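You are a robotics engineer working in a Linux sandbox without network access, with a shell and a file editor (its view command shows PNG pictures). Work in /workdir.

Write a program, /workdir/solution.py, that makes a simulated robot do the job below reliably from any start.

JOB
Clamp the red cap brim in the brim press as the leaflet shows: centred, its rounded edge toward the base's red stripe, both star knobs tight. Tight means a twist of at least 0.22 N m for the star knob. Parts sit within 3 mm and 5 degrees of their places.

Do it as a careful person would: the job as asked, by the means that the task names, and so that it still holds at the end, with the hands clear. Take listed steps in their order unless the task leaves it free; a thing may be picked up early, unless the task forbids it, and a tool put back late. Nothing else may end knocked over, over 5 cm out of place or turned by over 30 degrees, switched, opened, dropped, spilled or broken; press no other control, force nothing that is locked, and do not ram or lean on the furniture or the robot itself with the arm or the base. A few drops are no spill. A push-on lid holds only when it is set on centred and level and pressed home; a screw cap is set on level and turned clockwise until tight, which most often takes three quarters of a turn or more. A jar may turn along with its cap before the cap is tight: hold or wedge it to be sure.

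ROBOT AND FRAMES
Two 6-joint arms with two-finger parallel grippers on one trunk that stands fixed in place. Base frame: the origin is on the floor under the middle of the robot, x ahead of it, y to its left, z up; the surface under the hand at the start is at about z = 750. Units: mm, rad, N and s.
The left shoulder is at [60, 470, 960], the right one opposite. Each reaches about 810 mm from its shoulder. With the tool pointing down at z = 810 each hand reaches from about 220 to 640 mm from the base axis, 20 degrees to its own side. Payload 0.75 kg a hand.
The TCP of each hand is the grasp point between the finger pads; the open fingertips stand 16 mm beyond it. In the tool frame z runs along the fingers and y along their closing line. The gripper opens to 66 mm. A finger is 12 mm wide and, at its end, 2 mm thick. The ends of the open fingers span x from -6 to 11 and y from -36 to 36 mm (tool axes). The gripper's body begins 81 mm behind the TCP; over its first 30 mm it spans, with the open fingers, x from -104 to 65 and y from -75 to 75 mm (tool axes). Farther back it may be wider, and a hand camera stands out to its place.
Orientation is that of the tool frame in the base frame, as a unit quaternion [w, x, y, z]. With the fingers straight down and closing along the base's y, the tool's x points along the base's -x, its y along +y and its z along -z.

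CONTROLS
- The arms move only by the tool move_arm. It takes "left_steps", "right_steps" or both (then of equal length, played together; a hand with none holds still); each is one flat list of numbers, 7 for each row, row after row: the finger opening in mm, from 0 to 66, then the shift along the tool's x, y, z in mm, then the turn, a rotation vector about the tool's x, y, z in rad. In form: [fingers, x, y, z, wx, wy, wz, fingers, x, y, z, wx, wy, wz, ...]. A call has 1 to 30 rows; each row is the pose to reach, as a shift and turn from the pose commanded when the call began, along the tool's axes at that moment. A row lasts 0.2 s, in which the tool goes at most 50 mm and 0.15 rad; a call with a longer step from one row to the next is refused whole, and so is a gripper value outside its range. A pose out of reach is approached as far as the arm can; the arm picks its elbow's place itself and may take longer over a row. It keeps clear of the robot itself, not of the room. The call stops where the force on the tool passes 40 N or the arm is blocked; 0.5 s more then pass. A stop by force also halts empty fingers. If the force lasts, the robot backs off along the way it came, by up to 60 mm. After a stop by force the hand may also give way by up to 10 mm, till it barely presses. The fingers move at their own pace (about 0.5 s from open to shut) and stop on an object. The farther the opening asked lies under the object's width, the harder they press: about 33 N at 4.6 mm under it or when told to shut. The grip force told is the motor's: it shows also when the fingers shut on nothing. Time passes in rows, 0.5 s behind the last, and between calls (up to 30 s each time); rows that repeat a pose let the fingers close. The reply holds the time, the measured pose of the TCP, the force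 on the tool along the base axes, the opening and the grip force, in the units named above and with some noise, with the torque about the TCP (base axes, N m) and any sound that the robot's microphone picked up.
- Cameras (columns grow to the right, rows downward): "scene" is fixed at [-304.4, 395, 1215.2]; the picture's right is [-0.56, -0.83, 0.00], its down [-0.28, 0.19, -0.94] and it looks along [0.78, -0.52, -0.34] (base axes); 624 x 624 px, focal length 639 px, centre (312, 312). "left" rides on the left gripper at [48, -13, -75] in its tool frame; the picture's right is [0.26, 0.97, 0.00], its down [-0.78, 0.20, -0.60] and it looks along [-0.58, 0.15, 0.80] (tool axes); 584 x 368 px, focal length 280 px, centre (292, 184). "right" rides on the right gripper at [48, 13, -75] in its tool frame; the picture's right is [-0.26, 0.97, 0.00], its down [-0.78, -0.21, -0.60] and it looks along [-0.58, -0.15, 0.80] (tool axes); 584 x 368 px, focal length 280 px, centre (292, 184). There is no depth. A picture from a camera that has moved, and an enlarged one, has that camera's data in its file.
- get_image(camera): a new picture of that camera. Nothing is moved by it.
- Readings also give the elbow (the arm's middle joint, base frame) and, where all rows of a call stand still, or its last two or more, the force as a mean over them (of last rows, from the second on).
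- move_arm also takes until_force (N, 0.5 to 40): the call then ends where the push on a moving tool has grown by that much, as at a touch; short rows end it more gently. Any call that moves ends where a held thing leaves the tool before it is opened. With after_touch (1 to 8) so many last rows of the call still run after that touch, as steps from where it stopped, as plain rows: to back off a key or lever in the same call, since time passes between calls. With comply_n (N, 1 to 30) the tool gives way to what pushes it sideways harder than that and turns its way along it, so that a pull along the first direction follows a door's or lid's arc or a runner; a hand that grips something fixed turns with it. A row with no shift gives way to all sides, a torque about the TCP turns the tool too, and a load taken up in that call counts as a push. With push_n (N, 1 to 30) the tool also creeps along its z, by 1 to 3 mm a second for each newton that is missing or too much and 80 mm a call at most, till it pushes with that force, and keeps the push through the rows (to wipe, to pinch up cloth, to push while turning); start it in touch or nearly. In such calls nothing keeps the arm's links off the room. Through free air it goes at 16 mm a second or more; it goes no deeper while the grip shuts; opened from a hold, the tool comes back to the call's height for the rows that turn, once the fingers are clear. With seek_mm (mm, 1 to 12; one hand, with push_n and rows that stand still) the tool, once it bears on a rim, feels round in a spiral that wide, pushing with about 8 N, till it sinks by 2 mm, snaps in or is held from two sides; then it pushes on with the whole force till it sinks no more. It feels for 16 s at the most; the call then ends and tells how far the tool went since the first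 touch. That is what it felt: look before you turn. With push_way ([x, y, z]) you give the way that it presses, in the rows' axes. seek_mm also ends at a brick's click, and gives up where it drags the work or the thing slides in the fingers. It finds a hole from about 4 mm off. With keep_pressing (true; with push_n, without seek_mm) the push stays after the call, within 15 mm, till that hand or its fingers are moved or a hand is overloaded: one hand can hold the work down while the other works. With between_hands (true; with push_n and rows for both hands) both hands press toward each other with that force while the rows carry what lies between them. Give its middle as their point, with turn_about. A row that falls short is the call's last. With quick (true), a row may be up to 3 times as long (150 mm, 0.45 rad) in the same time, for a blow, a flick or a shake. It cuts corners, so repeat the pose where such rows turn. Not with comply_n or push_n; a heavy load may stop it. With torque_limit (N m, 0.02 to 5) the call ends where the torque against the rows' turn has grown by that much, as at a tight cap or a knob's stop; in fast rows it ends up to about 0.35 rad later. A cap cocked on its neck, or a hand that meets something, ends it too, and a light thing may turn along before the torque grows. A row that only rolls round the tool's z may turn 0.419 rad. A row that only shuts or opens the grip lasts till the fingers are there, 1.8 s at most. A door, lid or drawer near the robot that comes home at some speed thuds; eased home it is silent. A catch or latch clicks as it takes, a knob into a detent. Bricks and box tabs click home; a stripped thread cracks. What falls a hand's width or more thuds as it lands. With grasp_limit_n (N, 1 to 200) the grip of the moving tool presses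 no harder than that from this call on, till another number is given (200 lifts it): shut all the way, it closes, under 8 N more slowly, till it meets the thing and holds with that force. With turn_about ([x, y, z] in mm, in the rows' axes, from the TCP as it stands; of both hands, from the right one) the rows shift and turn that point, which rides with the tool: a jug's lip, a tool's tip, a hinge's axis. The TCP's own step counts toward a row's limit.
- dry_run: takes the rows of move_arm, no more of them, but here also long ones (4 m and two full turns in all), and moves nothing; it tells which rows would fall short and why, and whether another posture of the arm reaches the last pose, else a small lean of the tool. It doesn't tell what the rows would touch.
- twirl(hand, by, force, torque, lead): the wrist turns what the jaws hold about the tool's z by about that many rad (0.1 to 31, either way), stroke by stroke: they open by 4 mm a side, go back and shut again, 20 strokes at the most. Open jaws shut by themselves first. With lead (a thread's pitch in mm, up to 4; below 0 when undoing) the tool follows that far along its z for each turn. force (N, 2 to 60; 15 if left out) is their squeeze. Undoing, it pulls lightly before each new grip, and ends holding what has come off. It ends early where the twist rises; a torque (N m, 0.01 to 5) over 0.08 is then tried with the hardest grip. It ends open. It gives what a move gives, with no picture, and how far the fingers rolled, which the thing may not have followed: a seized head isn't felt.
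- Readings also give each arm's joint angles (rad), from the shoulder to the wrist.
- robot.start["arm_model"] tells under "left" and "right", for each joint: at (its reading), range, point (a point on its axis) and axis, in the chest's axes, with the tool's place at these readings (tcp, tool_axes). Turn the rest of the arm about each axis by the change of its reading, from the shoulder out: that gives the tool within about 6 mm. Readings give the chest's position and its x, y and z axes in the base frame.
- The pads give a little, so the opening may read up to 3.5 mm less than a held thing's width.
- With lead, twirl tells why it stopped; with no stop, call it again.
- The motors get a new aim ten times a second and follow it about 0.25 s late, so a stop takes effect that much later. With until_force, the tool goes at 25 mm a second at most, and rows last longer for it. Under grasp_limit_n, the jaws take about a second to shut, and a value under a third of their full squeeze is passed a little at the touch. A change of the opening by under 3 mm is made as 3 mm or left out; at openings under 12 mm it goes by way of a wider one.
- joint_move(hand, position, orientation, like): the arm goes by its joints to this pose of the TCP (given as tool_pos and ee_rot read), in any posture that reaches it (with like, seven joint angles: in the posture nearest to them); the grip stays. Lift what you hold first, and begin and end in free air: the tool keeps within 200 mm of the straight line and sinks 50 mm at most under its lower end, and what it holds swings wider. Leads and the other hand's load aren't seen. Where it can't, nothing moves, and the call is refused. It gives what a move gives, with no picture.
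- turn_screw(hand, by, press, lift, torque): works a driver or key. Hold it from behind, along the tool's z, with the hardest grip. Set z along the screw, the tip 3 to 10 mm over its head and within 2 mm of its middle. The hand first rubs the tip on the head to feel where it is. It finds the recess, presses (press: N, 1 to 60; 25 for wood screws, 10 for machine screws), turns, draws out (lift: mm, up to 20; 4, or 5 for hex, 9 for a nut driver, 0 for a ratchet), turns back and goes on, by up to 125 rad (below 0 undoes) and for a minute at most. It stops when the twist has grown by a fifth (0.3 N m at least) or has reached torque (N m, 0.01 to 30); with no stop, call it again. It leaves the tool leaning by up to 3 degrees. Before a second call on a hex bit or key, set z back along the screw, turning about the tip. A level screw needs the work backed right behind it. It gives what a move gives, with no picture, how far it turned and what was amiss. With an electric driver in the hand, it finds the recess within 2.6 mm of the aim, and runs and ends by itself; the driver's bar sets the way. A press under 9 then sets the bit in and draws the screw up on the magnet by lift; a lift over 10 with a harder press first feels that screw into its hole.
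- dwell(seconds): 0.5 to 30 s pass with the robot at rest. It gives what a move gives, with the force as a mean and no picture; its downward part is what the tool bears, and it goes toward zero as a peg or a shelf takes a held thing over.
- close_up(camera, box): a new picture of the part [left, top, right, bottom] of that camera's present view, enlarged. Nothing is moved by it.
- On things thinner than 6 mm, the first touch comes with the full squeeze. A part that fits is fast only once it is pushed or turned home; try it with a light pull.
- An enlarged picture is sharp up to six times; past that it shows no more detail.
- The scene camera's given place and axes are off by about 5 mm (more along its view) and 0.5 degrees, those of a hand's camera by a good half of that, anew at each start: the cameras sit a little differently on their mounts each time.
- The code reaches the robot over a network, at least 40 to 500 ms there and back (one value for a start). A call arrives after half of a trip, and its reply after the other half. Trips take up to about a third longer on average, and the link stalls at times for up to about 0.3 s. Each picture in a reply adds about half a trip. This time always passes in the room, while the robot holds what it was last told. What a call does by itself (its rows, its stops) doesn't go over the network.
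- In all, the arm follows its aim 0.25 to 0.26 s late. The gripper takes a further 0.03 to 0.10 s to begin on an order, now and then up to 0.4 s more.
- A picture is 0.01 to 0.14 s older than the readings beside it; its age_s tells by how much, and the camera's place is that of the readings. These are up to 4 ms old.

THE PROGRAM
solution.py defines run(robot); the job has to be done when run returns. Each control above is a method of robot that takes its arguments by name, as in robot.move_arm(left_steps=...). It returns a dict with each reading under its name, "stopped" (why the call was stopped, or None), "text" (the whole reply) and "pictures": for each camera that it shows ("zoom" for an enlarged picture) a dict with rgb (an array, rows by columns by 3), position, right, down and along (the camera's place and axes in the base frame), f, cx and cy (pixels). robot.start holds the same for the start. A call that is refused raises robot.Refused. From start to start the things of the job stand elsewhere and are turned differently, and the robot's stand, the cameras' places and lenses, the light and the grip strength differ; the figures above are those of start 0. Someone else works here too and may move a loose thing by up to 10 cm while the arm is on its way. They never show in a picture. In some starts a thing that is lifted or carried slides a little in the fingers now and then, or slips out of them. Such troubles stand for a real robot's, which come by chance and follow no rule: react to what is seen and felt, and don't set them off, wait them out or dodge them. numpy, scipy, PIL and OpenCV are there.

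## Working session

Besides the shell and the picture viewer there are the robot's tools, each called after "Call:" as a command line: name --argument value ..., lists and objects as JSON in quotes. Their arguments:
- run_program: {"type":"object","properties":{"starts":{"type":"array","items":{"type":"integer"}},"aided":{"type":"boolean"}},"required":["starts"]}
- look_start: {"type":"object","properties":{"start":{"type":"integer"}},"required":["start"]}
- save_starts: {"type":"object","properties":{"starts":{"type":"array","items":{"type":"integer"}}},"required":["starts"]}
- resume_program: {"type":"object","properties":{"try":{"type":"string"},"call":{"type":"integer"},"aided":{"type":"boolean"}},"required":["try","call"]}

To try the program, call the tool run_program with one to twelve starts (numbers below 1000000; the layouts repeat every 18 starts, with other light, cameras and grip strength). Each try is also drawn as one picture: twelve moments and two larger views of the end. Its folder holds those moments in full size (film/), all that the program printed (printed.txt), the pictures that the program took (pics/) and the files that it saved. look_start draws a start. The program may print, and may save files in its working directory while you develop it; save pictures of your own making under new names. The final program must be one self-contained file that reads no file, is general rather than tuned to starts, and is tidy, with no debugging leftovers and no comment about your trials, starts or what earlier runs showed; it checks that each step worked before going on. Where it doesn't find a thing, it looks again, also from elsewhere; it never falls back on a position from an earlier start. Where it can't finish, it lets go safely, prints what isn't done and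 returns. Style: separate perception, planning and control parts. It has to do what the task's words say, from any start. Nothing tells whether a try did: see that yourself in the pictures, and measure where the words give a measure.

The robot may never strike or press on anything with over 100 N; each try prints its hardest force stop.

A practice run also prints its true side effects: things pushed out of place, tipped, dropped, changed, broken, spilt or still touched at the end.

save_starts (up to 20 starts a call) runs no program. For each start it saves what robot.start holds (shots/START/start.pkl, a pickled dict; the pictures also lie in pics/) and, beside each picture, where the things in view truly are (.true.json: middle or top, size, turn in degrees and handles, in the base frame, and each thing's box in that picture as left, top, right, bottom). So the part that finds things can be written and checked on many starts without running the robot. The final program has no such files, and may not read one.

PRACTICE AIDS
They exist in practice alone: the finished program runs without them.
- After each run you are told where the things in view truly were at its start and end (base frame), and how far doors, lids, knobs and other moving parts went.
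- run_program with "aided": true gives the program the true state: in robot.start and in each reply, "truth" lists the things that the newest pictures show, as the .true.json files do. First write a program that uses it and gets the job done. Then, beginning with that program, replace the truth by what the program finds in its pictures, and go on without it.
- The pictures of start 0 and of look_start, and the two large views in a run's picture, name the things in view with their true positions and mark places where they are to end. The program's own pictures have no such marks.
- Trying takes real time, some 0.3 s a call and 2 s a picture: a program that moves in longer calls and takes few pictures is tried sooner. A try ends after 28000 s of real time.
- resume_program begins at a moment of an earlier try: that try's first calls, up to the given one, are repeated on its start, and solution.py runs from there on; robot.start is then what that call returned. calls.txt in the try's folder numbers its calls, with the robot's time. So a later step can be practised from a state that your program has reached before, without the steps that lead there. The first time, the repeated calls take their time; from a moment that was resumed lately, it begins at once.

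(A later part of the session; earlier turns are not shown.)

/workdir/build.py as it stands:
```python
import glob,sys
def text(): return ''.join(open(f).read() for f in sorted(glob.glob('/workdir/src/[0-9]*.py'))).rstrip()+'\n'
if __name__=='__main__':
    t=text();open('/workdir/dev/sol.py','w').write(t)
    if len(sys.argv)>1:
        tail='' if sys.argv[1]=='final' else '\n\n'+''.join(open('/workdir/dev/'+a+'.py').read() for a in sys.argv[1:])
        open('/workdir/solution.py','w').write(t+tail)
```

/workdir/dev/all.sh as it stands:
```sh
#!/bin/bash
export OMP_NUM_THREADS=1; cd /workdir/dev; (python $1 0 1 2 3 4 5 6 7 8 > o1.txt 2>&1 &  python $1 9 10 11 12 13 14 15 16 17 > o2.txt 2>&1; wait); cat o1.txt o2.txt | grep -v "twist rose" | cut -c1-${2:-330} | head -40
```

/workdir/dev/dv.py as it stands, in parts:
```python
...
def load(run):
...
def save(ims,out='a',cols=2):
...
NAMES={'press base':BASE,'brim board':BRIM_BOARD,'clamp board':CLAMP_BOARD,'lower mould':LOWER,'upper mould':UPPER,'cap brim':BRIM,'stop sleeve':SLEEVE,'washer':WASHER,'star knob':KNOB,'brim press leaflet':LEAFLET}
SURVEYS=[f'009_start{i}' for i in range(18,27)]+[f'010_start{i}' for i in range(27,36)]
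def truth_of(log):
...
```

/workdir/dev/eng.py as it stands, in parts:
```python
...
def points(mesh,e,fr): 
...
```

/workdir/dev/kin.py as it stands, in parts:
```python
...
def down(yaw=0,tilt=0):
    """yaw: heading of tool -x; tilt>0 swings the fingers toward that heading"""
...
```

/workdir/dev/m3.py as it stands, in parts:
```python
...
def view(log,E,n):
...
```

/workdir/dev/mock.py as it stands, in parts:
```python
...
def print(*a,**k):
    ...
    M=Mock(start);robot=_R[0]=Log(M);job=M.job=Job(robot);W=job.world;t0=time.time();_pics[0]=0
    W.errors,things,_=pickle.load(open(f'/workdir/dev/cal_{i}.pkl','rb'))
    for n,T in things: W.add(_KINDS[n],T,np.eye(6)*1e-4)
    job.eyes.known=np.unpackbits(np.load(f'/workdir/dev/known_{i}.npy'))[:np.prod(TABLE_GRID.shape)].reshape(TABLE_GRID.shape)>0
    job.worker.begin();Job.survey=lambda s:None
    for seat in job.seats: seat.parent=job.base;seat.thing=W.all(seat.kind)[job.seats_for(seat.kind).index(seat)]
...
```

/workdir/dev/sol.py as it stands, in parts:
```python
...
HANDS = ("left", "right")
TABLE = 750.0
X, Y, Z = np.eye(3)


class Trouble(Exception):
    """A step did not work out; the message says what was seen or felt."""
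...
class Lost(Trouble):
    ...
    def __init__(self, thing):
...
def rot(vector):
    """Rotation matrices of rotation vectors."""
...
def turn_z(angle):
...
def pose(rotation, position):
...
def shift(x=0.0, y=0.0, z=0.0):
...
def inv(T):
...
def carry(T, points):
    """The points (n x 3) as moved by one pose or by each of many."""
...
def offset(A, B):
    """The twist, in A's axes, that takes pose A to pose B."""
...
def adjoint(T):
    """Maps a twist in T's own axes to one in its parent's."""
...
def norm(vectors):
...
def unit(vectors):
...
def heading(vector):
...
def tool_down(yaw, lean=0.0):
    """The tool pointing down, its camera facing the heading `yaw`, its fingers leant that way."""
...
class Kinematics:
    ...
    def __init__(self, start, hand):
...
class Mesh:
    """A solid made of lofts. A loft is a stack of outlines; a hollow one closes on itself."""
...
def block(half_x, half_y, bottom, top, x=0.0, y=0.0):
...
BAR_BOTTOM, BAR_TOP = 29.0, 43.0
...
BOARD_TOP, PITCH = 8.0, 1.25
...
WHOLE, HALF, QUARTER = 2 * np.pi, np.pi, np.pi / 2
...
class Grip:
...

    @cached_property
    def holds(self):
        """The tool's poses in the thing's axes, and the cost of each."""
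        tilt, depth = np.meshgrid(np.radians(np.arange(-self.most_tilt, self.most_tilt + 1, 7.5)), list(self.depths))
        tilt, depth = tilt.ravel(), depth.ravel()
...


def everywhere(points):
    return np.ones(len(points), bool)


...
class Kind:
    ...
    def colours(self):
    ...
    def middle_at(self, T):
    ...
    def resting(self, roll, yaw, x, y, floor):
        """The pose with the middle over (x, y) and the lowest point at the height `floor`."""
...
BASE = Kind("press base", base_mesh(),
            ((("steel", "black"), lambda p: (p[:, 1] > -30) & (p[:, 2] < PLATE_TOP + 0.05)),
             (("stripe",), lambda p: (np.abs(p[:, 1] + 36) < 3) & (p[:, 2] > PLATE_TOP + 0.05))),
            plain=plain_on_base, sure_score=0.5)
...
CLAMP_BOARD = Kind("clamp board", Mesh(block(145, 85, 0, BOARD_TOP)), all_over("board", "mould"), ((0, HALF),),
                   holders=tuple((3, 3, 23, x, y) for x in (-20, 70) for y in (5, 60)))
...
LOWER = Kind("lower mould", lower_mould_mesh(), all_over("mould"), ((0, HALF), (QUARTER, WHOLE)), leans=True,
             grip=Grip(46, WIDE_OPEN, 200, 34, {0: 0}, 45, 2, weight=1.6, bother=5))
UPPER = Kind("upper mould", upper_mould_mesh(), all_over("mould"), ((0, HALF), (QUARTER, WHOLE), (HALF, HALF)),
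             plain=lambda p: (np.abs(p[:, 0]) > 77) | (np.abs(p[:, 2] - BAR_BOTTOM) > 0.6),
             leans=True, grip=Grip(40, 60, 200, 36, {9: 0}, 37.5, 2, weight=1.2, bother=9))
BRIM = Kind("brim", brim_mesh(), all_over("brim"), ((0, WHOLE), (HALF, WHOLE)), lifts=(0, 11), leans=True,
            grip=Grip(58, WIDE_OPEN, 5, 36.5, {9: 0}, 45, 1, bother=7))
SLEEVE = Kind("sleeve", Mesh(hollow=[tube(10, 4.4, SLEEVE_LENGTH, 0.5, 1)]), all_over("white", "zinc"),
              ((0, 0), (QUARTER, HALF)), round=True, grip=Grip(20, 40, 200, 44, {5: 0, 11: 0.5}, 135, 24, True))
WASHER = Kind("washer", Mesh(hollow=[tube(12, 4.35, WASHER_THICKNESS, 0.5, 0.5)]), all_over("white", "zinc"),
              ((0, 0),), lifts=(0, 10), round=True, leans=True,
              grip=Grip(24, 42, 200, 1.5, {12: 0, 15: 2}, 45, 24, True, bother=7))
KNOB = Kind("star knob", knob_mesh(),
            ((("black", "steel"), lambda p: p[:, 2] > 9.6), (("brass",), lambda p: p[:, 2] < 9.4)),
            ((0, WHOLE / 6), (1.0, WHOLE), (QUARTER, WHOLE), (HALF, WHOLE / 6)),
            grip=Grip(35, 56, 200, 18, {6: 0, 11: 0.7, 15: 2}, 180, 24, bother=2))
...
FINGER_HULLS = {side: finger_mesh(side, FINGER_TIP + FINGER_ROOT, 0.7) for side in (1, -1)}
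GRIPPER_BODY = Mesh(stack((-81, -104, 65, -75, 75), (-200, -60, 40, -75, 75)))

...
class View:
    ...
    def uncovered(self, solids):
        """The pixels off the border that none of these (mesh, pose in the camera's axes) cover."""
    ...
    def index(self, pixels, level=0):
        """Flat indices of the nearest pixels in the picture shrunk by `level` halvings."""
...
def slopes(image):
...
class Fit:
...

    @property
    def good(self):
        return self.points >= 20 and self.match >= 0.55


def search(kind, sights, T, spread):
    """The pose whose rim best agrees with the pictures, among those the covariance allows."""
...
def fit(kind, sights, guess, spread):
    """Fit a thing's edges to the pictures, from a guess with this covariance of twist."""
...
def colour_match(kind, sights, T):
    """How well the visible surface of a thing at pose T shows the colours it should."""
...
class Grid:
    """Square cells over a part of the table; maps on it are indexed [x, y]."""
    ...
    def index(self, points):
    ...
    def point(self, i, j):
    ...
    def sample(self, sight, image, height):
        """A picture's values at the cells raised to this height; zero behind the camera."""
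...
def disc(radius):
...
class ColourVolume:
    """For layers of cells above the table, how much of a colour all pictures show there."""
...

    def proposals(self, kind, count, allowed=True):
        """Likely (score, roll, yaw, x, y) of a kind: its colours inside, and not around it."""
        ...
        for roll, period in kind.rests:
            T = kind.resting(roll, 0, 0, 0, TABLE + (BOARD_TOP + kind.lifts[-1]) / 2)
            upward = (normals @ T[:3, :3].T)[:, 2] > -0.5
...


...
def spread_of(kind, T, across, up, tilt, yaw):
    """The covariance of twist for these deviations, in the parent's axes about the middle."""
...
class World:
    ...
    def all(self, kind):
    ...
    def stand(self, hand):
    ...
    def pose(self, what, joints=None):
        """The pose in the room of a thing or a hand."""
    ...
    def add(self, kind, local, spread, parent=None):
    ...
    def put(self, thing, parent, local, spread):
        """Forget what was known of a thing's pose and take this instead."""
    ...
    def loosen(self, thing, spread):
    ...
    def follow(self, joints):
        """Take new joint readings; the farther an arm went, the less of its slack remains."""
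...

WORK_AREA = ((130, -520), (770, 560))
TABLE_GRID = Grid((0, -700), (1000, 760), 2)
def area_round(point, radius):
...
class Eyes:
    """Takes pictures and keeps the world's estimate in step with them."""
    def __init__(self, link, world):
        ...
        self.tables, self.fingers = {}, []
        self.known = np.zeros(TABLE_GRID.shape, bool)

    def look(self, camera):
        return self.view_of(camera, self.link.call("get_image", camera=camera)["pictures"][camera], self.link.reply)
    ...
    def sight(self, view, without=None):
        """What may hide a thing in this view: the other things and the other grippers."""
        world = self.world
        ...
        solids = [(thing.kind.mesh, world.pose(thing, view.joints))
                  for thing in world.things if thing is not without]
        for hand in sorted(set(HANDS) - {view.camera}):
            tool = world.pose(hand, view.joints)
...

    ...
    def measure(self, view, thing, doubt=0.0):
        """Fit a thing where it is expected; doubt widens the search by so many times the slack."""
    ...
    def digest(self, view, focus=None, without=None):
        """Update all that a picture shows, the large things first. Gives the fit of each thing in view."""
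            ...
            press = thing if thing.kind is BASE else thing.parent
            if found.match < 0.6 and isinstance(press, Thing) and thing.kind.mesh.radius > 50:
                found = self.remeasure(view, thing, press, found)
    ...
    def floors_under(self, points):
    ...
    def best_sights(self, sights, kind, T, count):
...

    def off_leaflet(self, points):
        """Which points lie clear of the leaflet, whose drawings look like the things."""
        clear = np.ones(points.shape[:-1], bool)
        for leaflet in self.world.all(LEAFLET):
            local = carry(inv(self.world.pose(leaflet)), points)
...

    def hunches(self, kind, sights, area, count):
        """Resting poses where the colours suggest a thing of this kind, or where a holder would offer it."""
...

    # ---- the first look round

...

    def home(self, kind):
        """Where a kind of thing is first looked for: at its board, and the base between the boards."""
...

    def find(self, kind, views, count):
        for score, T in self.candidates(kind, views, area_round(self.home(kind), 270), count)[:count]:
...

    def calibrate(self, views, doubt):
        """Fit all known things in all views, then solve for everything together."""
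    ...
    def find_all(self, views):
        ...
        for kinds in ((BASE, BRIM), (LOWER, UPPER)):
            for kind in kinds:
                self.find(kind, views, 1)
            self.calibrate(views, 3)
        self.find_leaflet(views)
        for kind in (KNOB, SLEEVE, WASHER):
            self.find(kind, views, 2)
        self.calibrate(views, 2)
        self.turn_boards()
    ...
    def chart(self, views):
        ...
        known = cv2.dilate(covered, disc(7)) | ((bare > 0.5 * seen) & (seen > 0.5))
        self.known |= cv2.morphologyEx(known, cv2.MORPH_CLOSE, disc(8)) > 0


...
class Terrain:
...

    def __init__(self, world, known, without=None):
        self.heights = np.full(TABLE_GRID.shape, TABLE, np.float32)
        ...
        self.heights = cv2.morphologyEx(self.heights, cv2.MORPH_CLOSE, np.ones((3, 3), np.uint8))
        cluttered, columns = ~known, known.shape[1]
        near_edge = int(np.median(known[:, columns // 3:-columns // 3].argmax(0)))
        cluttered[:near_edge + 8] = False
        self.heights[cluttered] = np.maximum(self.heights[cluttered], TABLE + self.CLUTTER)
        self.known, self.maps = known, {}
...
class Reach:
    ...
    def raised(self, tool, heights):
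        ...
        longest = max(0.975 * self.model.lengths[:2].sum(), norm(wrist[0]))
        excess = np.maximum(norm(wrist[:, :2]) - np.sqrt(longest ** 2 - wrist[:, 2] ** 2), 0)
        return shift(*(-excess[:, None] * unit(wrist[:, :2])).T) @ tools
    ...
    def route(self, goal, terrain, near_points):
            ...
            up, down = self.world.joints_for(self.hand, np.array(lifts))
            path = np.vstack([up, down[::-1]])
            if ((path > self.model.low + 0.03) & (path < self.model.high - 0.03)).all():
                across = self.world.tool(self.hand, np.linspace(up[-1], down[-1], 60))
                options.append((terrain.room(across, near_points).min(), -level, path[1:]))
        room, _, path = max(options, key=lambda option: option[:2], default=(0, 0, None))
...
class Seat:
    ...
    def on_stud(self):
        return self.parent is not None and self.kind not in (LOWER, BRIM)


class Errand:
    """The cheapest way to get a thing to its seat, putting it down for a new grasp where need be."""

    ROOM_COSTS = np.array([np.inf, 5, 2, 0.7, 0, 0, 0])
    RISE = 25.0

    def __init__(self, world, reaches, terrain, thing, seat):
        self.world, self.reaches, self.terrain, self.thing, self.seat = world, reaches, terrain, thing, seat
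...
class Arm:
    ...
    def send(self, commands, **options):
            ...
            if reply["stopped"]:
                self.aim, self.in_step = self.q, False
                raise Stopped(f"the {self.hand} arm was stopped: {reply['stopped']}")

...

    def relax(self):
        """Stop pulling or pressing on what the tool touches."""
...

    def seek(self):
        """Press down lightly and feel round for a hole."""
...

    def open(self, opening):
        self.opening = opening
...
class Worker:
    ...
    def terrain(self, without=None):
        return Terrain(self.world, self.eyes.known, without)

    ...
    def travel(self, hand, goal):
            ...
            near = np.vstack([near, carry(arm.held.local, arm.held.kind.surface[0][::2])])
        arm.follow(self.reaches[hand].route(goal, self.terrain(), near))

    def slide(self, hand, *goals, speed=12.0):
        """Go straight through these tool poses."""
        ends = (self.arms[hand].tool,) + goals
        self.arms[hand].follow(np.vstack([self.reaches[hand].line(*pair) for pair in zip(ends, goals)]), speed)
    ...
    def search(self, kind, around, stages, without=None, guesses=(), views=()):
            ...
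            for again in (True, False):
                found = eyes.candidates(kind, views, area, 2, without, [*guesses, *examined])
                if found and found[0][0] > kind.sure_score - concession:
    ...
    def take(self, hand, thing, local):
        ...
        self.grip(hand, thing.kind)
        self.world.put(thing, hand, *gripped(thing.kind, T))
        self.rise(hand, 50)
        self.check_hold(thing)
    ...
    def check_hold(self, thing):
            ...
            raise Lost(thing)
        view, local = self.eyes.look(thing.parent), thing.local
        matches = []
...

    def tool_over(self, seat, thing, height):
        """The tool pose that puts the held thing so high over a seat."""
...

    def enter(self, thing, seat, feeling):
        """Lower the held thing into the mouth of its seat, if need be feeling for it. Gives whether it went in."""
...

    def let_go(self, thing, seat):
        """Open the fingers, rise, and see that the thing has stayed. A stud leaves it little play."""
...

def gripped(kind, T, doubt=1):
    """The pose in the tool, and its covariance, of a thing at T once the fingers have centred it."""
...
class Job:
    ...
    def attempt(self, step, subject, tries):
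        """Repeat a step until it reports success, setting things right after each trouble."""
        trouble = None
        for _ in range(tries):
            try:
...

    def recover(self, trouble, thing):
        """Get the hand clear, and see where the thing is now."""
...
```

```bash
cd /workdir && cp -r src src_bak_ctx6 && python - <<'E'
import sys;sys.path.insert(0,'/workdir/dev');from ed import *
sub('00','TABLE = 750.0\n','TABLE = 750.0\nSTAND_FRONT, STAND_TOP = 178.0, 835.0   # of the bench that carries the arms\n')
# kinds
cut('25','''        tilt, depth = np.meshgrid(''','''def everywhere''','''        tilts = np.radians(np.arange(-self.most_tilt, self.most_tilt + 1, 7.5))
        yaw, tilt, depth = (a.ravel() for a in np.meshgrid((0, HALF)[:1 + self.spins % 2], tilts, list(self.depths)))
        poses = shift(z=self.station) @ tool_down(yaw, tilt) @ shift(-3.0 * (depth > 8), 0, -depth)
        return poses, np.array([self.depths[value] for value in depth])


''')
sub('25','((0, 0),), lifts=(0, 10)','((0, 0), (0.55, WHOLE)), lifts=(0, 10)')
sub('25','GRIPPER_BODY = ','STAND = Mesh(block(300, 650, STAND_TOP - 40, STAND_TOP, x=STAND_FRONT - 310))\nGRIPPER_BODY = ')
# proposals at any floor
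sub('30','def proposals(self, kind, count, allowed=True):','def proposals(self, kind, count, allowed=True, floor=None):')
sub('30','T = kind.resting(roll, 0, 0, 0, TABLE + (BOARD_TOP + kind.lifts[-1]) / 2)','T = kind.resting(roll, 0, 0, 0, floor or TABLE + (BOARD_TOP + kind.lifts[-1]) / 2)')
# eyes
sub('40','WORK_AREA = ((130, -520)','WORK_AREA = ((STAND_FRONT, -520)')
sub('40','''        self.known = np.zeros(TABLE_GRID.shape, bool)
''','''        self.known = np.zeros(TABLE_GRID.shape, bool)
        self.edge = STAND_FRONT   # where the table begins
''')
sub('40','the other things and the other grippers.','the other things, the other grippers and the robot\'s stand.')
sub('40','''                  for thing in world.things if thing is not without]
''','''                  for thing in world.things if thing is not without] + [(STAND, shift())]
''')
sub('40','''    def off_leaflet(self, points):
        """Which points lie clear of the leaflet, whose drawings look like the things."""
        clear = np.ones(points.shape[:-1], bool)
''','''    def open_table(self, points):
        """Which points lie over the table and clear of the leaflet, whose drawings look like the things."""
        clear = points[..., 0] > self.edge
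''')
cut('40','    def hunches(','    # ---- the first look round','''    def restings(self, kind, roll, yaw, x, y):
        """The poses of a thing that lies like this, on each floor or holder that is there."""
        for floor in self.floors_under(carry(kind.resting(roll, yaw, x, y, TABLE), kind.surface[0])):
            for lift in kind.lifts if floor == TABLE + BOARD_TOP else (0,):
                yield kind.resting(roll, yaw, x, y, floor + lift)

    def hunches(self, kind, sights, area, count):
        """Resting poses where the colours suggest a thing of this kind, or where a holder would offer it."""
        grid = Grid(*area, 4 if kind.small else 6)
        cells = np.dstack([grid.point(*np.indices(grid.shape)), np.full(grid.shape, TABLE)])
        volume = ColourVolume(sights, grid)
        proposals = volume.proposals(kind, 4 + count * (len(kind.rests) + 2), self.open_table(cells))
        for merit, *place in proposals:
            if merit > 0.4 * proposals[min(count, len(proposals)) - 1][0]:
                yield from self.restings(kind, *place)
        for mould in self.world.all(UPPER) if kind.small else ():
            top = self.world.pose(mould) @ shift(z=BAR_TOP)
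            over = (np.abs(carry(inv(top), cells)[..., :2]) < (130, 20)).all(-1)
            for _, *place in volume.proposals(kind, 6, over, top[2, 3]) if over.any() else ():
                yield kind.resting(*place, top[2, 3])
        for board in self.world.all(CLAMP_BOARD) if kind is WASHER else ():
            for (*_, x, y), way in itertools.product(board.kind.holders, (1, -1)):
                yield self.world.pose(board) @ shift(way * x, way * y, BOARD_TOP + kind.lifts[-1])

    def variants(self, kind, T):
        """All the ways in which a thing could lie at the place of pose T."""
        x, y, z = kind.middle_at(T)
        for roll, period in kind.rests:
            for yaw in np.arange(0, max(period - 0.01, 0.01), WHOLE / 12):
                if z < TABLE + 60:
                    yield from self.restings(kind, roll, yaw, x, y)
                else:
                    yield kind.resting(roll, yaw, x, y, carry(T, kind.mesh.vertices)[:, 2].min())

    def scored(self, kind, sights, guesses):
        """The fitted poses, each after its score for edges and colours."""
        for T in guesses:
            chosen = self.best_sights(sights, kind, T, 4)
            tilt = 0.13 if kind.leans else 0.03
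            found = fit(kind, chosen, T, spread_of(kind, T, 4, 3, tilt, 0.08 + 2 / kind.mesh.radius))
            if found.points >= 20 and self.open_table(kind.middle_at(found.pose)[None])[0]:
                yield found.match * (0.3 + 0.7 * colour_match(kind, chosen, found.pose)), found.pose

    def distinct(self, kind, scored, without):
        """The scored poses, best first, that lie clear of one another and of known things."""
        taken = [thing.kind.middle_at(self.world.pose(thing)) for thing in self.world.things if thing is not without
                 and (thing.kind is kind or (not thing.parent and thing.kind.small and kind.small))]
        out = []
        for score, T in sorted(scored, key=lambda entry: -entry[0]):
            ways = [(kind.middle_at(T) - other) * (1, 1, 2.5 if kind is WASHER else 0) for other in taken]
            if all(norm(way) > 16 for way in ways):
                out.append((score, T))
                taken.append(kind.middle_at(T))
        return out

    def candidates(self, kind, views, area, count, without=None, guesses=()):
        """Scored poses of a kind in an area, best first; a doubtful one among the first few is tried all ways."""
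        sights = [self.sight(view, without) for view in views]
        hunches = self.hunches(kind, sights, area, count + len(self.world.all(kind)))
        scored = list(self.scored(kind, sights, (*guesses, *hunches)))
        for score, T in self.distinct(kind, scored, without)[:count]:
            if score < kind.sure_score + 0.1:
                scored += self.scored(kind, sights, self.variants(kind, T) if kind.small else [T])
        return self.distinct(kind, scored, without)

''')
sub('25','''    @cached_property
    def surface(self):''','''    @property
    def small(self):
        return self.mesh.radius < 50

    @cached_property
    def surface(self):''')
sub('40','thing.kind.mesh.radius > 50','not thing.kind.small')
sub('40','''        self.find_leaflet(views)
''','''        self.find_leaflet(views)
        self.find_edge(views)
''')
sub('40','''    def home(self, kind):''','''    def find_edge(self, views):
        """The table's near edge: the line along y on which the pictures agree in showing a step in tone."""
        nearest = min(carry(thing.local, thing.kind.mesh.vertices)[:, 0].min() for thing in self.world.things)
        grid = Grid((STAND_FRONT, -400), (max(nearest, STAND_FRONT) + 12, 400), 2)
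        steps, seen = np.zeros((2,) + grid.shape)
        for sight in map(self.sight, views):
            free = sight.view.free * sight.view.uncovered(sight.solids)
            free = grid.sample(sight, cv2.erode(free, disc(4)).astype(np.float32), TABLE)
            tones = np.dstack([grid.sample(sight, tone, TABLE) for tone in cv2.split(sight.view.tones)])
            step = norm(cv2.blur(slopes(tones)[1], (9, 1))) / sight.view.faint
            steps += free * ndimage.maximum_filter1d(step ** 2 / (step ** 2 + 1), 3, 0)
            seen += free
        profile = steps.sum(1) / (seen.sum(1) + 300)
        self.profile = profile
        if profile.max() > 0.45:
            self.edge = grid.point(profile.argmax(), 0)[0]

    def home(self, kind):''')
sub('40','''        self.known |= cv2.morphologyEx(known, cv2.MORPH_CLOSE, disc(8)) > 0
''','''        self.known |= cv2.morphologyEx(known, cv2.MORPH_CLOSE, disc(6)) > 0
        self.known[:TABLE_GRID.index(np.array([self.edge, 0]))[0]] = False
''')
# planning
sub('50','def __init__(self, world, known, without=None):','def __init__(self, world, known, edge, without=None):')
cut('50','        cluttered, columns = ~known','        self.heights[cluttered]','''        x = TABLE_GRID.point(*np.indices(known.shape))[..., 0]
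        cluttered = ~known & ((x < STAND_FRONT) | (x > edge + 16))
''')
sub('50','excess = np.maximum(norm(wrist[:, :2]) - np.sqrt(longest ** 2 - wrist[:, 2] ** 2), 0)','excess = np.maximum(norm(wrist[:, :2]) - np.sqrt(np.maximum(longest ** 2 - wrist[:, 2] ** 2, 0)), 0)')
sub('50','''            path = np.vstack([up, down[::-1]])
            if ((path''','''            path = np.vstack([up[1:], down[::-1]])
            if ((path''')
sub('50','-level, path[1:]))','-level, path))')
sub('50','''        return self.parent is not None and self.kind not in (LOWER, BRIM)
''','''        return self.parent is not None and self.kind not in (LOWER, BRIM)

    def probes(self):
        """The seat, then places on a spiral round it at which to feel for its mouth."""
        count = np.arange(18 if self.parent and self.kind is not BRIM else 3)
        radius = 0.85 * np.sqrt(count) * (len(count) > 3)
        along, across = (1.4, 0.7) if self.kind.grip.spins == 2 else (1, 1)
        steps = shift(along * radius * np.cos(2.4 * count), across * radius * np.sin(2.4 * count))
        return [replace(self, local=self.local @ step) for step in steps @ turn_z(0.003 * radius * np.sin(1.7 * count))]
''')
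# control
cut('60','    def seek(self):','    def open(self','')
sub('60','''    def relax(self):''','''    def lose_step(self):
        self.aim, self.in_step = self.q, False

    def relax(self):''')
sub('60','''                self.aim, self.in_step = self.q, False
                raise''','''                self.lose_step()
                raise''')
sub('65','Terrain(self.world, self.eyes.known, without)','Terrain(self.world, self.eyes.known, self.eyes.edge, without)')
sub('65','''        arm.follow(self.reaches[hand].route(goal, self.terrain(), near))
''','''        arm.follow(self.reaches[hand].route(goal, self.terrain(), near))
        if norm(offset(arm.tool, goal)[:3]) > 15:
            arm.lose_step()
            raise Trouble(f"the {hand} arm fell short of its goal")
''')
sub('65','found = eyes.candidates(kind, views, area, 2,','found = eyes.candidates(kind, views, area, 1,')
sub('65','''        self.world.put(thing, hand, *gripped(thing.kind, T))
''','''        T = gripped(thing.kind, T)
        self.world.put(thing, hand, T, slip_spread(thing.kind, T, 0.8, 0.6))
''')
cut('65','        view, local = self.eyes.look(thing.parent), thing.local','    def tool_over','''        view, before, trials = self.eyes.look(thing.parent), self.world.cov, []
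        for slip in (0.3, 1.5, 4.5, 10):
            self.world.cov = before.copy()
            self.world.loosen(thing, slip_spread(thing.kind, thing.local, slip, 0.15 + slip / 10))
            trials.append((self.eyes.measure(view, thing).match - slip / 60, slip, self.world.cov))
            if max(trials)[0] > 0.85:
                break
        self.world.cov = max(trials)[2]
        return self.eyes.digest(view)

''')
cut('65','    def enter(self','    def let_go','''    def enter(self, thing, seat):
        """Lower the held thing into a seat. Gives whether it went in."""
        hand = thing.parent
        inside = max(seat.entry - 9, seat.drop - 2)
        self.slide(hand, *(self.tool_over(seat, thing, height) for height in (seat.entry + 14, inside)), speed=8)
        if not seat.parent:
            return True
        self.world.loosen(seat.parent, spread_of(BASE, seat.parent.local, 0.6, 0.01, 1e-4, 0.005))
        if thing.kind is KNOB:
            return self.start_thread(thing, seat)
        caught = max((seat.entry + inside) / 2 + 1, 2.5)
        if self.way_off(seat, thing)[2] > caught:
            return False
        found = self.check_hold(thing).get(thing)
        tilt = np.arccos(min(abs(self.world.pose(thing)[2, 2]), 1))
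        if (found and not found.good) or tilt > (0.25 if thing.kind.small else 0.06):
            return False
        if inside > seat.drop + 3 and self.way_off(seat, thing)[2] < caught:
            self.slide(hand, self.tool_over(seat, thing, seat.drop))
            caught = seat.drop + 4.5
        return self.way_off(seat, thing)[2] < caught

    def set_down(self, thing, seat):
        """Lower the held thing into a seat; where it catches, lift it, look, and try close beside."""
        hand = thing.parent
        self.travel(hand, self.tool_over(seat, thing, seat.entry + 25))
        for probe in seat.probes():
            self.aim(thing, seat)
            if self.enter(thing, probe):
                return
            self.rise(hand, 25 + seat.entry - self.way_off(seat, thing)[2])
        raise Trouble(f"the {thing.kind.name} catches on its way down")

''')
cut('65','def gripped(',None,'''def gripped(kind, T):
    """The pose in the tool of a thing at T once the fingers have centred it."""
    station = carry(T, np.array([[0, 0, kind.grip.station]]))[0]
    if kind.grip.spins == 2:
        turn = rot(np.cross(T[:3, 1], Y * np.sign(T[1, 1])))
    else:
        turn = rot(np.cross(T[:3, 2], unit(T[:3, 2] * (1, 0, 1))))
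    return shift(*station * (1, 0, 1)) @ pose(turn, np.zeros(3)) @ shift(*-station) @ T


def slip_spread(kind, T, along, across):
    """The covariance of twist of a held thing that may have slid so far along and across the pads."""
    about = adjoint(inv(T) @ shift(*carry(T, np.array([[0, 0, kind.grip.station]]))[0]))
    pivot = 0.015 + along / (22 if kind is WASHER else 33)
    spread = about @ np.diag(np.square([along, across, along, across / 40, pivot, across / 40])) @ about.T
    spread[5, 5] += ({KNOB: 0.4, BRIM: 0.08}.get(kind, 0) * across) ** 2
    return spread
''')
# job
cut('70','        trouble = None\n        for _ in range(tries):','    def recover','''        troubles = [None]
        for _ in range(tries):
            try:
                if troubles[-1]:
                    self.recover(troubles[-1], subject)
                if step():
                    return
                troubles.append(None)
            except Trouble as trouble:
                print(f"Trouble: {trouble}.")
                troubles.append(trouble)
                if [str(earlier) for earlier in troubles[-3:]] == [str(trouble)] * 3:
                    break
        raise Trouble(f"the {subject.kind.name} would not go to its place")

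''')
E
python build.py && cd dev && cat > e1.py <<'E'
from u5 import *
for a in sys.argv[1:]:
    W,E,V=survey(a if len(a)>2 else SURVEYS[int(a)]);log=load(a if len(a)>2 else SURVEYS[int(a)])
    tr=[t for e in log for t in e[2].get('truth',[]) if t['name']=='cap brush'];p=E.profile
    print('     edge',E.edge,'true',tr[0]['centre'][0]-309 if tr else None,'peak %.2f at %d'%(p.max(),178+2*p.argmax()),'next %.2f'%max([0]+[v for i,v in enumerate(p) if abs(i-p.argmax())>5]),flush=True)
    if len(a)<3: pickle.dump((W.errors,[(t.kind.name,t.local) for t in W.things],E.edge),open('cal_%s.pkl'%a,'wb'));np.save('known_%s.npy'%a,np.packbits(E.known))
E
export OMP_NUM_THREADS=1; (python e1.py 023_start61 023_start62 023_start63 021_start58 021_start55 > o1.txt 2>&1 & python e1.py 023_start64 023_start65 023_start66 021_start56 021_start57 > o2.txt 2>&1; wait); cat o1.txt o2.txt | cut -c1-250
```

```text
61 pre 63/34 bri 94 low 90 upp 51/35 sta 61/57/37 sle 68/62/17 was 68/62/51 40s 8 []
     edge 246.0 true 250.0 peak 0.77 at 246 next 0.28
62 pre 64/23 bri 91 low 96/17 upp 91/39 sta 78/70/22 sle 81/71/42 was 95/89/66 35s 13 []
     edge 248.0 true 250.0 peak 0.81 at 248 next 0.29
63 pre 68/52 bri 88 low 89/15 upp 91/39 sta 85/80/19 sle 95/88/32 was 92/89/57 37s 13 []
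     edge 188.0 true 150.0 peak 0.53 at 188 next 0.45
58 pre 82/8 bri 95 low 93/19 upp 86/39 sta 84/12/11 sle 87/81/40 was 99/94/52 35s 12 []
     edge 182.0 true 150.0 peak 0.53 at 182 next 0.24
55 pre 67/41 bri 92 low 87/17 upp 95/31 sta 89/81/20 sle 92/82/32 was 94/93/69 30s 13 []
     edge 252.0 true 250.0 peak 0.66 at 252 next 0.19
64 pre 86/35 bri 95 low 86/15 upp 90/37 sta 86/78/22 sle 94/80/34 was 97/96/74 34s 13 []
     edge 252.0 true 250.0 peak 0.81 at 252 next 0.32
65 pre 80/26 bri 94 low 89 upp 80/32 sta 77/54/20 sle 82/78/32 was 94/84/37 38s 12 []
     edge 252.0 true 250.0 peak 0.80 at 252 next 0.29
66 pre 80/32 bri 94 low 89/21 upp 81/37 sta 89/82/27 sle 92/90/30 was 96/93/68 34s 13 []
     edge 194.0 true 200.0 peak 0.85 at 194 next 0.50
56 pre 71/29 bri 86 low 93/12 upp 92/36 sta 86/83/30 sle 97/93/30 was 98/93/57 36s 13 []
     edge 202.0 true 200.0 peak 0.86 at 202 next 0.56
57 pre 73/34 bri 94 low 95/13 upp 82/33 sta 78/74/22 sle 94/93/29 was 97/82/74 34s 13 []
     edge 248.0 true 250.0 peak 0.78 at 248 next 0.27
```

```bash
cd /workdir && python - <<'E'
import sys;sys.path.insert(0,'/workdir/dev');from ed import *
cut('40','        taken = [thing.kind.middle_at(self.world.pose(thing)) for thing','        return out\n\n    def candidates','''        taken = [(thing.kind.middle_at(self.world.pose(thing)), 7 if thing.parent else 16)
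                 for thing in self.world.things if thing is not without
                 and (thing.kind is kind or (not thing.parent and thing.kind.small and kind.small))]
        out = []
        for score, T in sorted(scored, key=lambda entry: -entry[0]):
            if all(norm((kind.middle_at(T) - other)[:2]) > apart for other, apart in taken):
                out.append((score, T))
                taken.append((kind.middle_at(T), 16))
''')
sub('dev/mock.py','W.errors,things,_=','W.errors,things,job.eyes.edge=')
sub('dev/mock.py',"    job.worker.begin();Job.survey","    if len(things)<13: _print(i,'incomplete');continue\n    job.worker.begin();Job.survey")
E
python build.py && cd dev && ./all.sh e1.py 200
```

```text
18 pre 69/41 bri 94 low 80/11 upp 78/32 sta 85/84/30 sle 92/86/34 was 89/82/10 26s 13 []
     edge 178.0 true 150.0 peak 0.55 at 178 next 0.25
19 pre 48/34 bri 91 low 86/22 upp 72/34 sta 85/71/26 sle 87/79/38 was 86/84/66 26s 12 []
     edge 250.0 true 250.0 peak 0.81 at 250 next 0.32
20 pre 67/33 bri 70/22 low 95/11 upp 93/38 sta 84/81/24 sle 94/90/39 was 97/95/21 27s 13 []
     edge 200.0 true 200.0 peak 0.78 at 200 next 0.49
21 pre 70/20 bri 89 low 89/18 upp 76/29 sta 84/66/26 sle 91/86/33 was 95/92/9 31s 13 []
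     edge 248.0 true 250.0 peak 0.85 at 248 next 0.32
22 pre 69/35 bri 34 low 81/26 upp 78/37 sta 81/29/11 sle 88/87/20 was 98/98/33 25s 11 []
     edge 178.0 true 150.0 peak 0.45 at 182 next 0.00
23 pre 60/16 bri 87 low 85/27 upp 81/37 sta 87/80/24 sle 96/87/25 was 94/93/24 26s 13 [('leaflet', [-8.0, -29.0], 0, 0, 1017, [750.0, 1015.0])]
     edge 196.0 true 200.0 peak 0.84 at 196 next 0.55
24 pre 55/26 bri 91 low 73/19 upp 80/27 sta 78/70/24 sle 78/72/30 was 88/81/10 36s 13 []
     edge 202.0 true 200.0 peak 0.85 at 202 next 0.48
25 pre 77/13 bri 92/17 low 88/17 upp 69/39 sta 79/73/17 sle 93/90/34 was 94/92/36 30s 13 []
     edge 246.0 true 250.0 peak 0.84 at 246 next 0.40
26 pre 82/32 bri 94/23 low 98/13 upp 76/36 sta 86/77/27 sle 82/66/26 was 98/95/49 28s 13 []
     edge 250.0 true 250.0 peak 0.80 at 250 next 0.32
27 pre 69/47 bri 94 low 89/15 upp 72/36 sta 76/64/14 sle 64/18/17 was 94/94/23 28s 10 []
     edge 178.0 true 150.0 peak 0.40 at 190 next 0.32
28 pre 73/28 bri 96 low 80/17 upp 87/34 sta 87/79/20 sle 92/76/28 was 97/89/39 26s 13 []
     edge 248.0 true 250.0 peak 0.79 at 248 next 0.31
29 pre 69/16 bri 75/20 low 46/9 upp 76/28 sta 78/78/20 sle 82/66/61 was 89/84/24 27s 12 []
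     edge 250.0 true 250.0 peak 0.76 at 250 next 0.30
30 pre 88/32 bri 92 low 91/19 upp 87/39 sta 87/81/33 sle 93/86/29 was 97/95/53 27s 13 []
     edge 190.0 true 200.0 peak 0.85 at 190 next 0.63
31 pre 78/25 bri 93 low 95/10 upp 85/31 sta 88/83/22 sle 94/83/71 was 92/90/21 27s 13 []
     edge 194.0 true 200.0 peak 0.77 at 194 next 0.41
32 pre 68/16 bri 94 low 96/8 upp 88/28 sta 82/75/26 sle 90/78/36 was 94/89/49 30s 13 []
     edge 244.0 true 250.0 peak 0.74 at 244 next 0.26
33 pre 57/18 bri 92 low 80/21 upp 88/31 sta 91/81/24 sle 90/84/24 was 92/92/50 30s 13 []
     edge 178.0 true 150.0 peak 0.36 at 182 next 0.34
34 pre 62/27 bri 93 low 85/8 upp 73/31 sta 78/75/16 sle 91/90/40 was 89/87/21 31s 13 []
     edge 202.0 true 200.0 peak 0.81 at 202 next 0.34
35 pre 84/34 bri 89 low 90/13 upp 91/32 sta 84/77/22 sle 96/90/28 was 95/94/20 28s 13 []
     edge 200.0 true 200.0 peak 0.77 at 200 next 0.45
```

```bash
cd /workdir/dev && cat > e2.py <<'E'
from u5 import *
import u5
c0=Eyes.candidates
def cand(s,k,v,a,n,**kw):
    C=c0(s,k,v,a,n,**kw)
    if k.name in sys.argv[1].split(','): print('   ',k.name,*['%d@%s t%d'%(100*c[0],k.middle_at(c[1]).round().astype(int).tolist(),np.degrees(np.arccos(c[1][2,2]))) for c in C[:3]])
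    return C
Eyes.candidates=cand
for a in sys.argv[2:]:
    r=a if len(a)>2 else SURVEYS[int(a)];W,E,V=survey(r);print('    true',[(t['name'][:8],t['centre'].round().tolist() if hasattr(t['centre'],'round') else t['centre'],t['tilt']) for t in truth_of(load(r)) if any(n in t['name'] for n in sys.argv[1].split(',')) and t['name'] in NAMES and 'board' not in t['name'] and 'leaf' not in t['name']])
E
export OMP_NUM_THREADS=1; (python e2.py sleeve 13 11 9 > o1.txt & (python e2.py washer 1; python e2.py brim 4; python e2.py "lower mould" 11) > o2.txt; wait); cat o1.txt o2.txt | cut -c1-220
```

```text
    sleeve 94@[252, -179, 785] t0 83@[566, -284, 777] t0 71@[367, -158, 772] t7
31 pre 78/25 bri 93 low 95/10 upp 85/31 sta 88/83/22 sle 94/83/71 was 92/90/21 28s 13 []
    true [('stop sle', [571.0, -287.0, 777.0], 0), ('stop sle', [257.0, -180.0, 785.0], 0)]
    sleeve 82@[589, -35, 776] t0 66@[624, -75, 776] t0 61@[448, -127, 786] t1
29 pre 69/16 bri 75/20 low 46/9 upp 76/28 sta 78/78/20 sle 82/66/61 was 89/84/24 28s 12 []
    true [('stop sle', [588.0, -39.0, 777.0], 0), ('stop sle', [623.0, -79.0, 777.0], 0)]
    sleeve 64@[519, -172, 778] t0 18@[329, -170, 780] t2 17@[327, -226, 789] t2
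27 pre 69/47 bri 94 low 89/15 upp 72/36 sta 76/64/14 sle 64/18/17 was 94/94/23 31s 10 []
    true [('stop sle', [523.0, -172.0, 777.0], 0), ('stop sle', [227.0, -166.0, 785.0], 0)]
    washer 86@[447, -222, 769] t2 84@[448, -276, 770] t13 66@[659, -196, 761] t31
19 pre 48/34 bri 91 low 86/22 upp 72/34 sta 85/71/26 sle 87/79/38 was 86/84/66 28s 12 []
    true [('washer', [445.0, -225.0, 769.0], 0), ('washer', [445.0, -280.0, 769.0], 0)]
    brim 34@[430, 365, 790] t173
22 pre 69/35 bri 34 low 81/26 upp 78/37 sta 81/29/11 sle 88/87/20 was 98/98/33 26s 11 []
    true [('cap brim', [430.0, 365.0, 788.0], 0)]
    lower mould 46@[317, 413, 779] t9 9@[373, 416, 770] t11 8@[263, 419, 778] t4
29 pre 69/16 bri 75/20 low 46/9 upp 76/28 sta 78/78/20 sle 82/66/61 was 89/84/24 28s 12 []
    true [('lower mo', [318.0, 429.0, 779.0], 13)]
```

```bash
cd /workdir && python - <<'E'
import sys;sys.path.insert(0,'/workdir/dev');from ed import *
cut('40','    def variants(','    def scored(','''    def variants(self, kind, T):
        """The other ways in which a thing could lie at or close by the place of pose T."""
        x, y, z = kind.middle_at(T)
        yield from T @ shift(np.array([-12, 12]))
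        for roll, period in kind.rests:
            for yaw in heading(T[:3, 0]) + np.arange(0, max(period - 0.01, 0.01), WHOLE / 12 if kind.small else HALF):
                if z < TABLE + 60:
                    yield from self.restings(kind, roll, yaw, x, y)
                else:
                    yield kind.resting(roll, yaw, x, y, carry(T, kind.mesh.vertices)[:, 2].min())

''')
sub('40','self.variants(kind, T) if kind.small else [T])','self.variants(kind, T))')
cut('40','        taken = [(thing.kind.middle_at(self.world.pose(thing)), 7','        out = []\n        for score, T in sorted','''        rivals = [thing for thing in self.world.things if thing is not without
                  and (thing.kind is kind or (not thing.parent and thing.kind.small and kind.small))]
        taken = [(point, 7 if thing.parent else 16) for thing in rivals
                 for point in carry(self.world.pose(thing), np.outer((0.3, 1, 1.7), thing.kind.mesh.middle))]
''')
cut('40','    def find(self, kind, views, count):','    def calibrate(','''    def find(self, kinds, views, count):
        """Add up to so many things of each kind; where two claim one place, the likelier has it."""
        found = [(score, kind, T) for kind in kinds
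                 for score, T in self.candidates(kind, views, area_round(self.home(kind), 270), count)]
        for score, kind, T in sorted(found, key=lambda entry: -entry[0]):
            if score > kind.sure_score and len(self.world.all(kind)) < count and self.distinct(kind, [(score, T)]):
                self.world.add(kind, *found_at(kind, T))

''')
sub('40','def distinct(self, kind, scored, without):','def distinct(self, kind, scored, without=None):')
sub('40','''            for kind in kinds:
                self.find(kind, views, 1)
''','''            self.find(kinds, views, 1)
''')
sub('40','''        for kind in (KNOB, SLEEVE, WASHER):
            self.find(kind, views, 2)
''','''        self.find((KNOB, SLEEVE, WASHER), views, 2)
''')
E
python build.py && cd dev && ./all.sh e1.py 200 | grep -v edge
```

```text
18 pre 69/41 bri 94 low 80/11 upp 78/32 sta 85/84/30 sle 92/86/34 was 89/82/38 29s 13 []
19 pre 58/36 bri 91 low 85/21 upp 76/34 sta 86/75/27 sle 89/84/23 was 85/83/40 33s 13 []
20 pre 67/33 bri 71 low 95/14 upp 93/39 sta 84/80/21 sle 94/90/39 was 97/95/45 31s 13 []
21 pre 70/20 bri 89 low 89/18 upp 77/29 sta 84/70/26 sle 91/86/39 was 95/91/43 30s 13 []
22 pre 69/35 bri 74 low 81/23 upp 78/37 sta 82/21/11 sle 88/86/21 was 98/97/35 28s 12 []
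23 pre 60/16 bri 87 low 85/27 upp 81/38 sta 87/80/18 sle 95/87/24 was 95/93/50 27s 13 [('leaflet', [-8.0, -30.0], 0, 0, 1017, [750.0, 1015.0])]
24 pre 61/26 bri 91 low 72/19 upp 80/26 sta 78/75/27 sle 77/75/31 was 90/83/36 35s 13 []
25 pre 77/13 bri 92/17 low 88/17 upp 69/39 sta 79/74/17 sle 93/90/34 was 93/91/54 30s 13 []
26 pre 82/32 bri 94/23 low 98/13 upp 76/36 sta 86/77/27 sle 82/68/26 was 98/95/31 28s 13 []
27 pre 69/47 bri 94 low 89/15 upp 72/36 sta 77/66/17 sle 73/22/17 was 94/93/23 34s 12 []
28 pre 73/28 bri 96 low 80/17 upp 87/34 sta 87/79/20 sle 92/76/28 was 97/89/51 29s 13 []
29 pre 69/16 bri 93/20 low 81/41 upp 76/30 sta 79/79/20 sle 81/66/51 was 90/85/51 31s 13 []
30 pre 88/32 bri 92 low 91/19 upp 87/39 sta 87/81/33 sle 93/83/29 was 97/95/53 26s 13 []
31 pre 78/25 bri 93 low 95/10 upp 85/31 sta 88/83/22 sle 94/83/71 was 92/90/45 27s 13 []
32 pre 68/16 bri 94 low 96/8 upp 88/28 sta 82/76/26 sle 90/78/36 was 94/89/52 31s 13 []
33 pre 56/18 bri 92 low 80/20 upp 88/30 sta 91/81/29 sle 90/85/35 was 93/92/46 28s 13 []
34 pre 62/27 bri 93 low 85/8 upp 73/31 sta 78/74/16 sle 91/90/40 was 89/87/41 31s 13 []
35 pre 84/34 bri 89 low 90/13 upp 91/32 sta 84/77/22 sle 96/90/28 was 95/94/41 29s 13 []
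```

```bash
cd /workdir; ls; wc -l src/*.py
```

```text
build.py
dev
mont.py
pics
runs
shots
solution.py
src
src_bak_ctx4
src_bak_ctx6
start0
v
    43 src/00_head.py
   187 src/10_geometry.py
   131 src/20_shapes.py
   121 src/25_kinds.py
    49 src/28_colour.py
   367 src/30_vision.py
   195 src/35_world.py
   348 src/40_eyes.py
   376 src/50_planning.py
   132 src/60_control.py
   413 src/65_skills.py
   230 src/70_job.py
  2592 total
```

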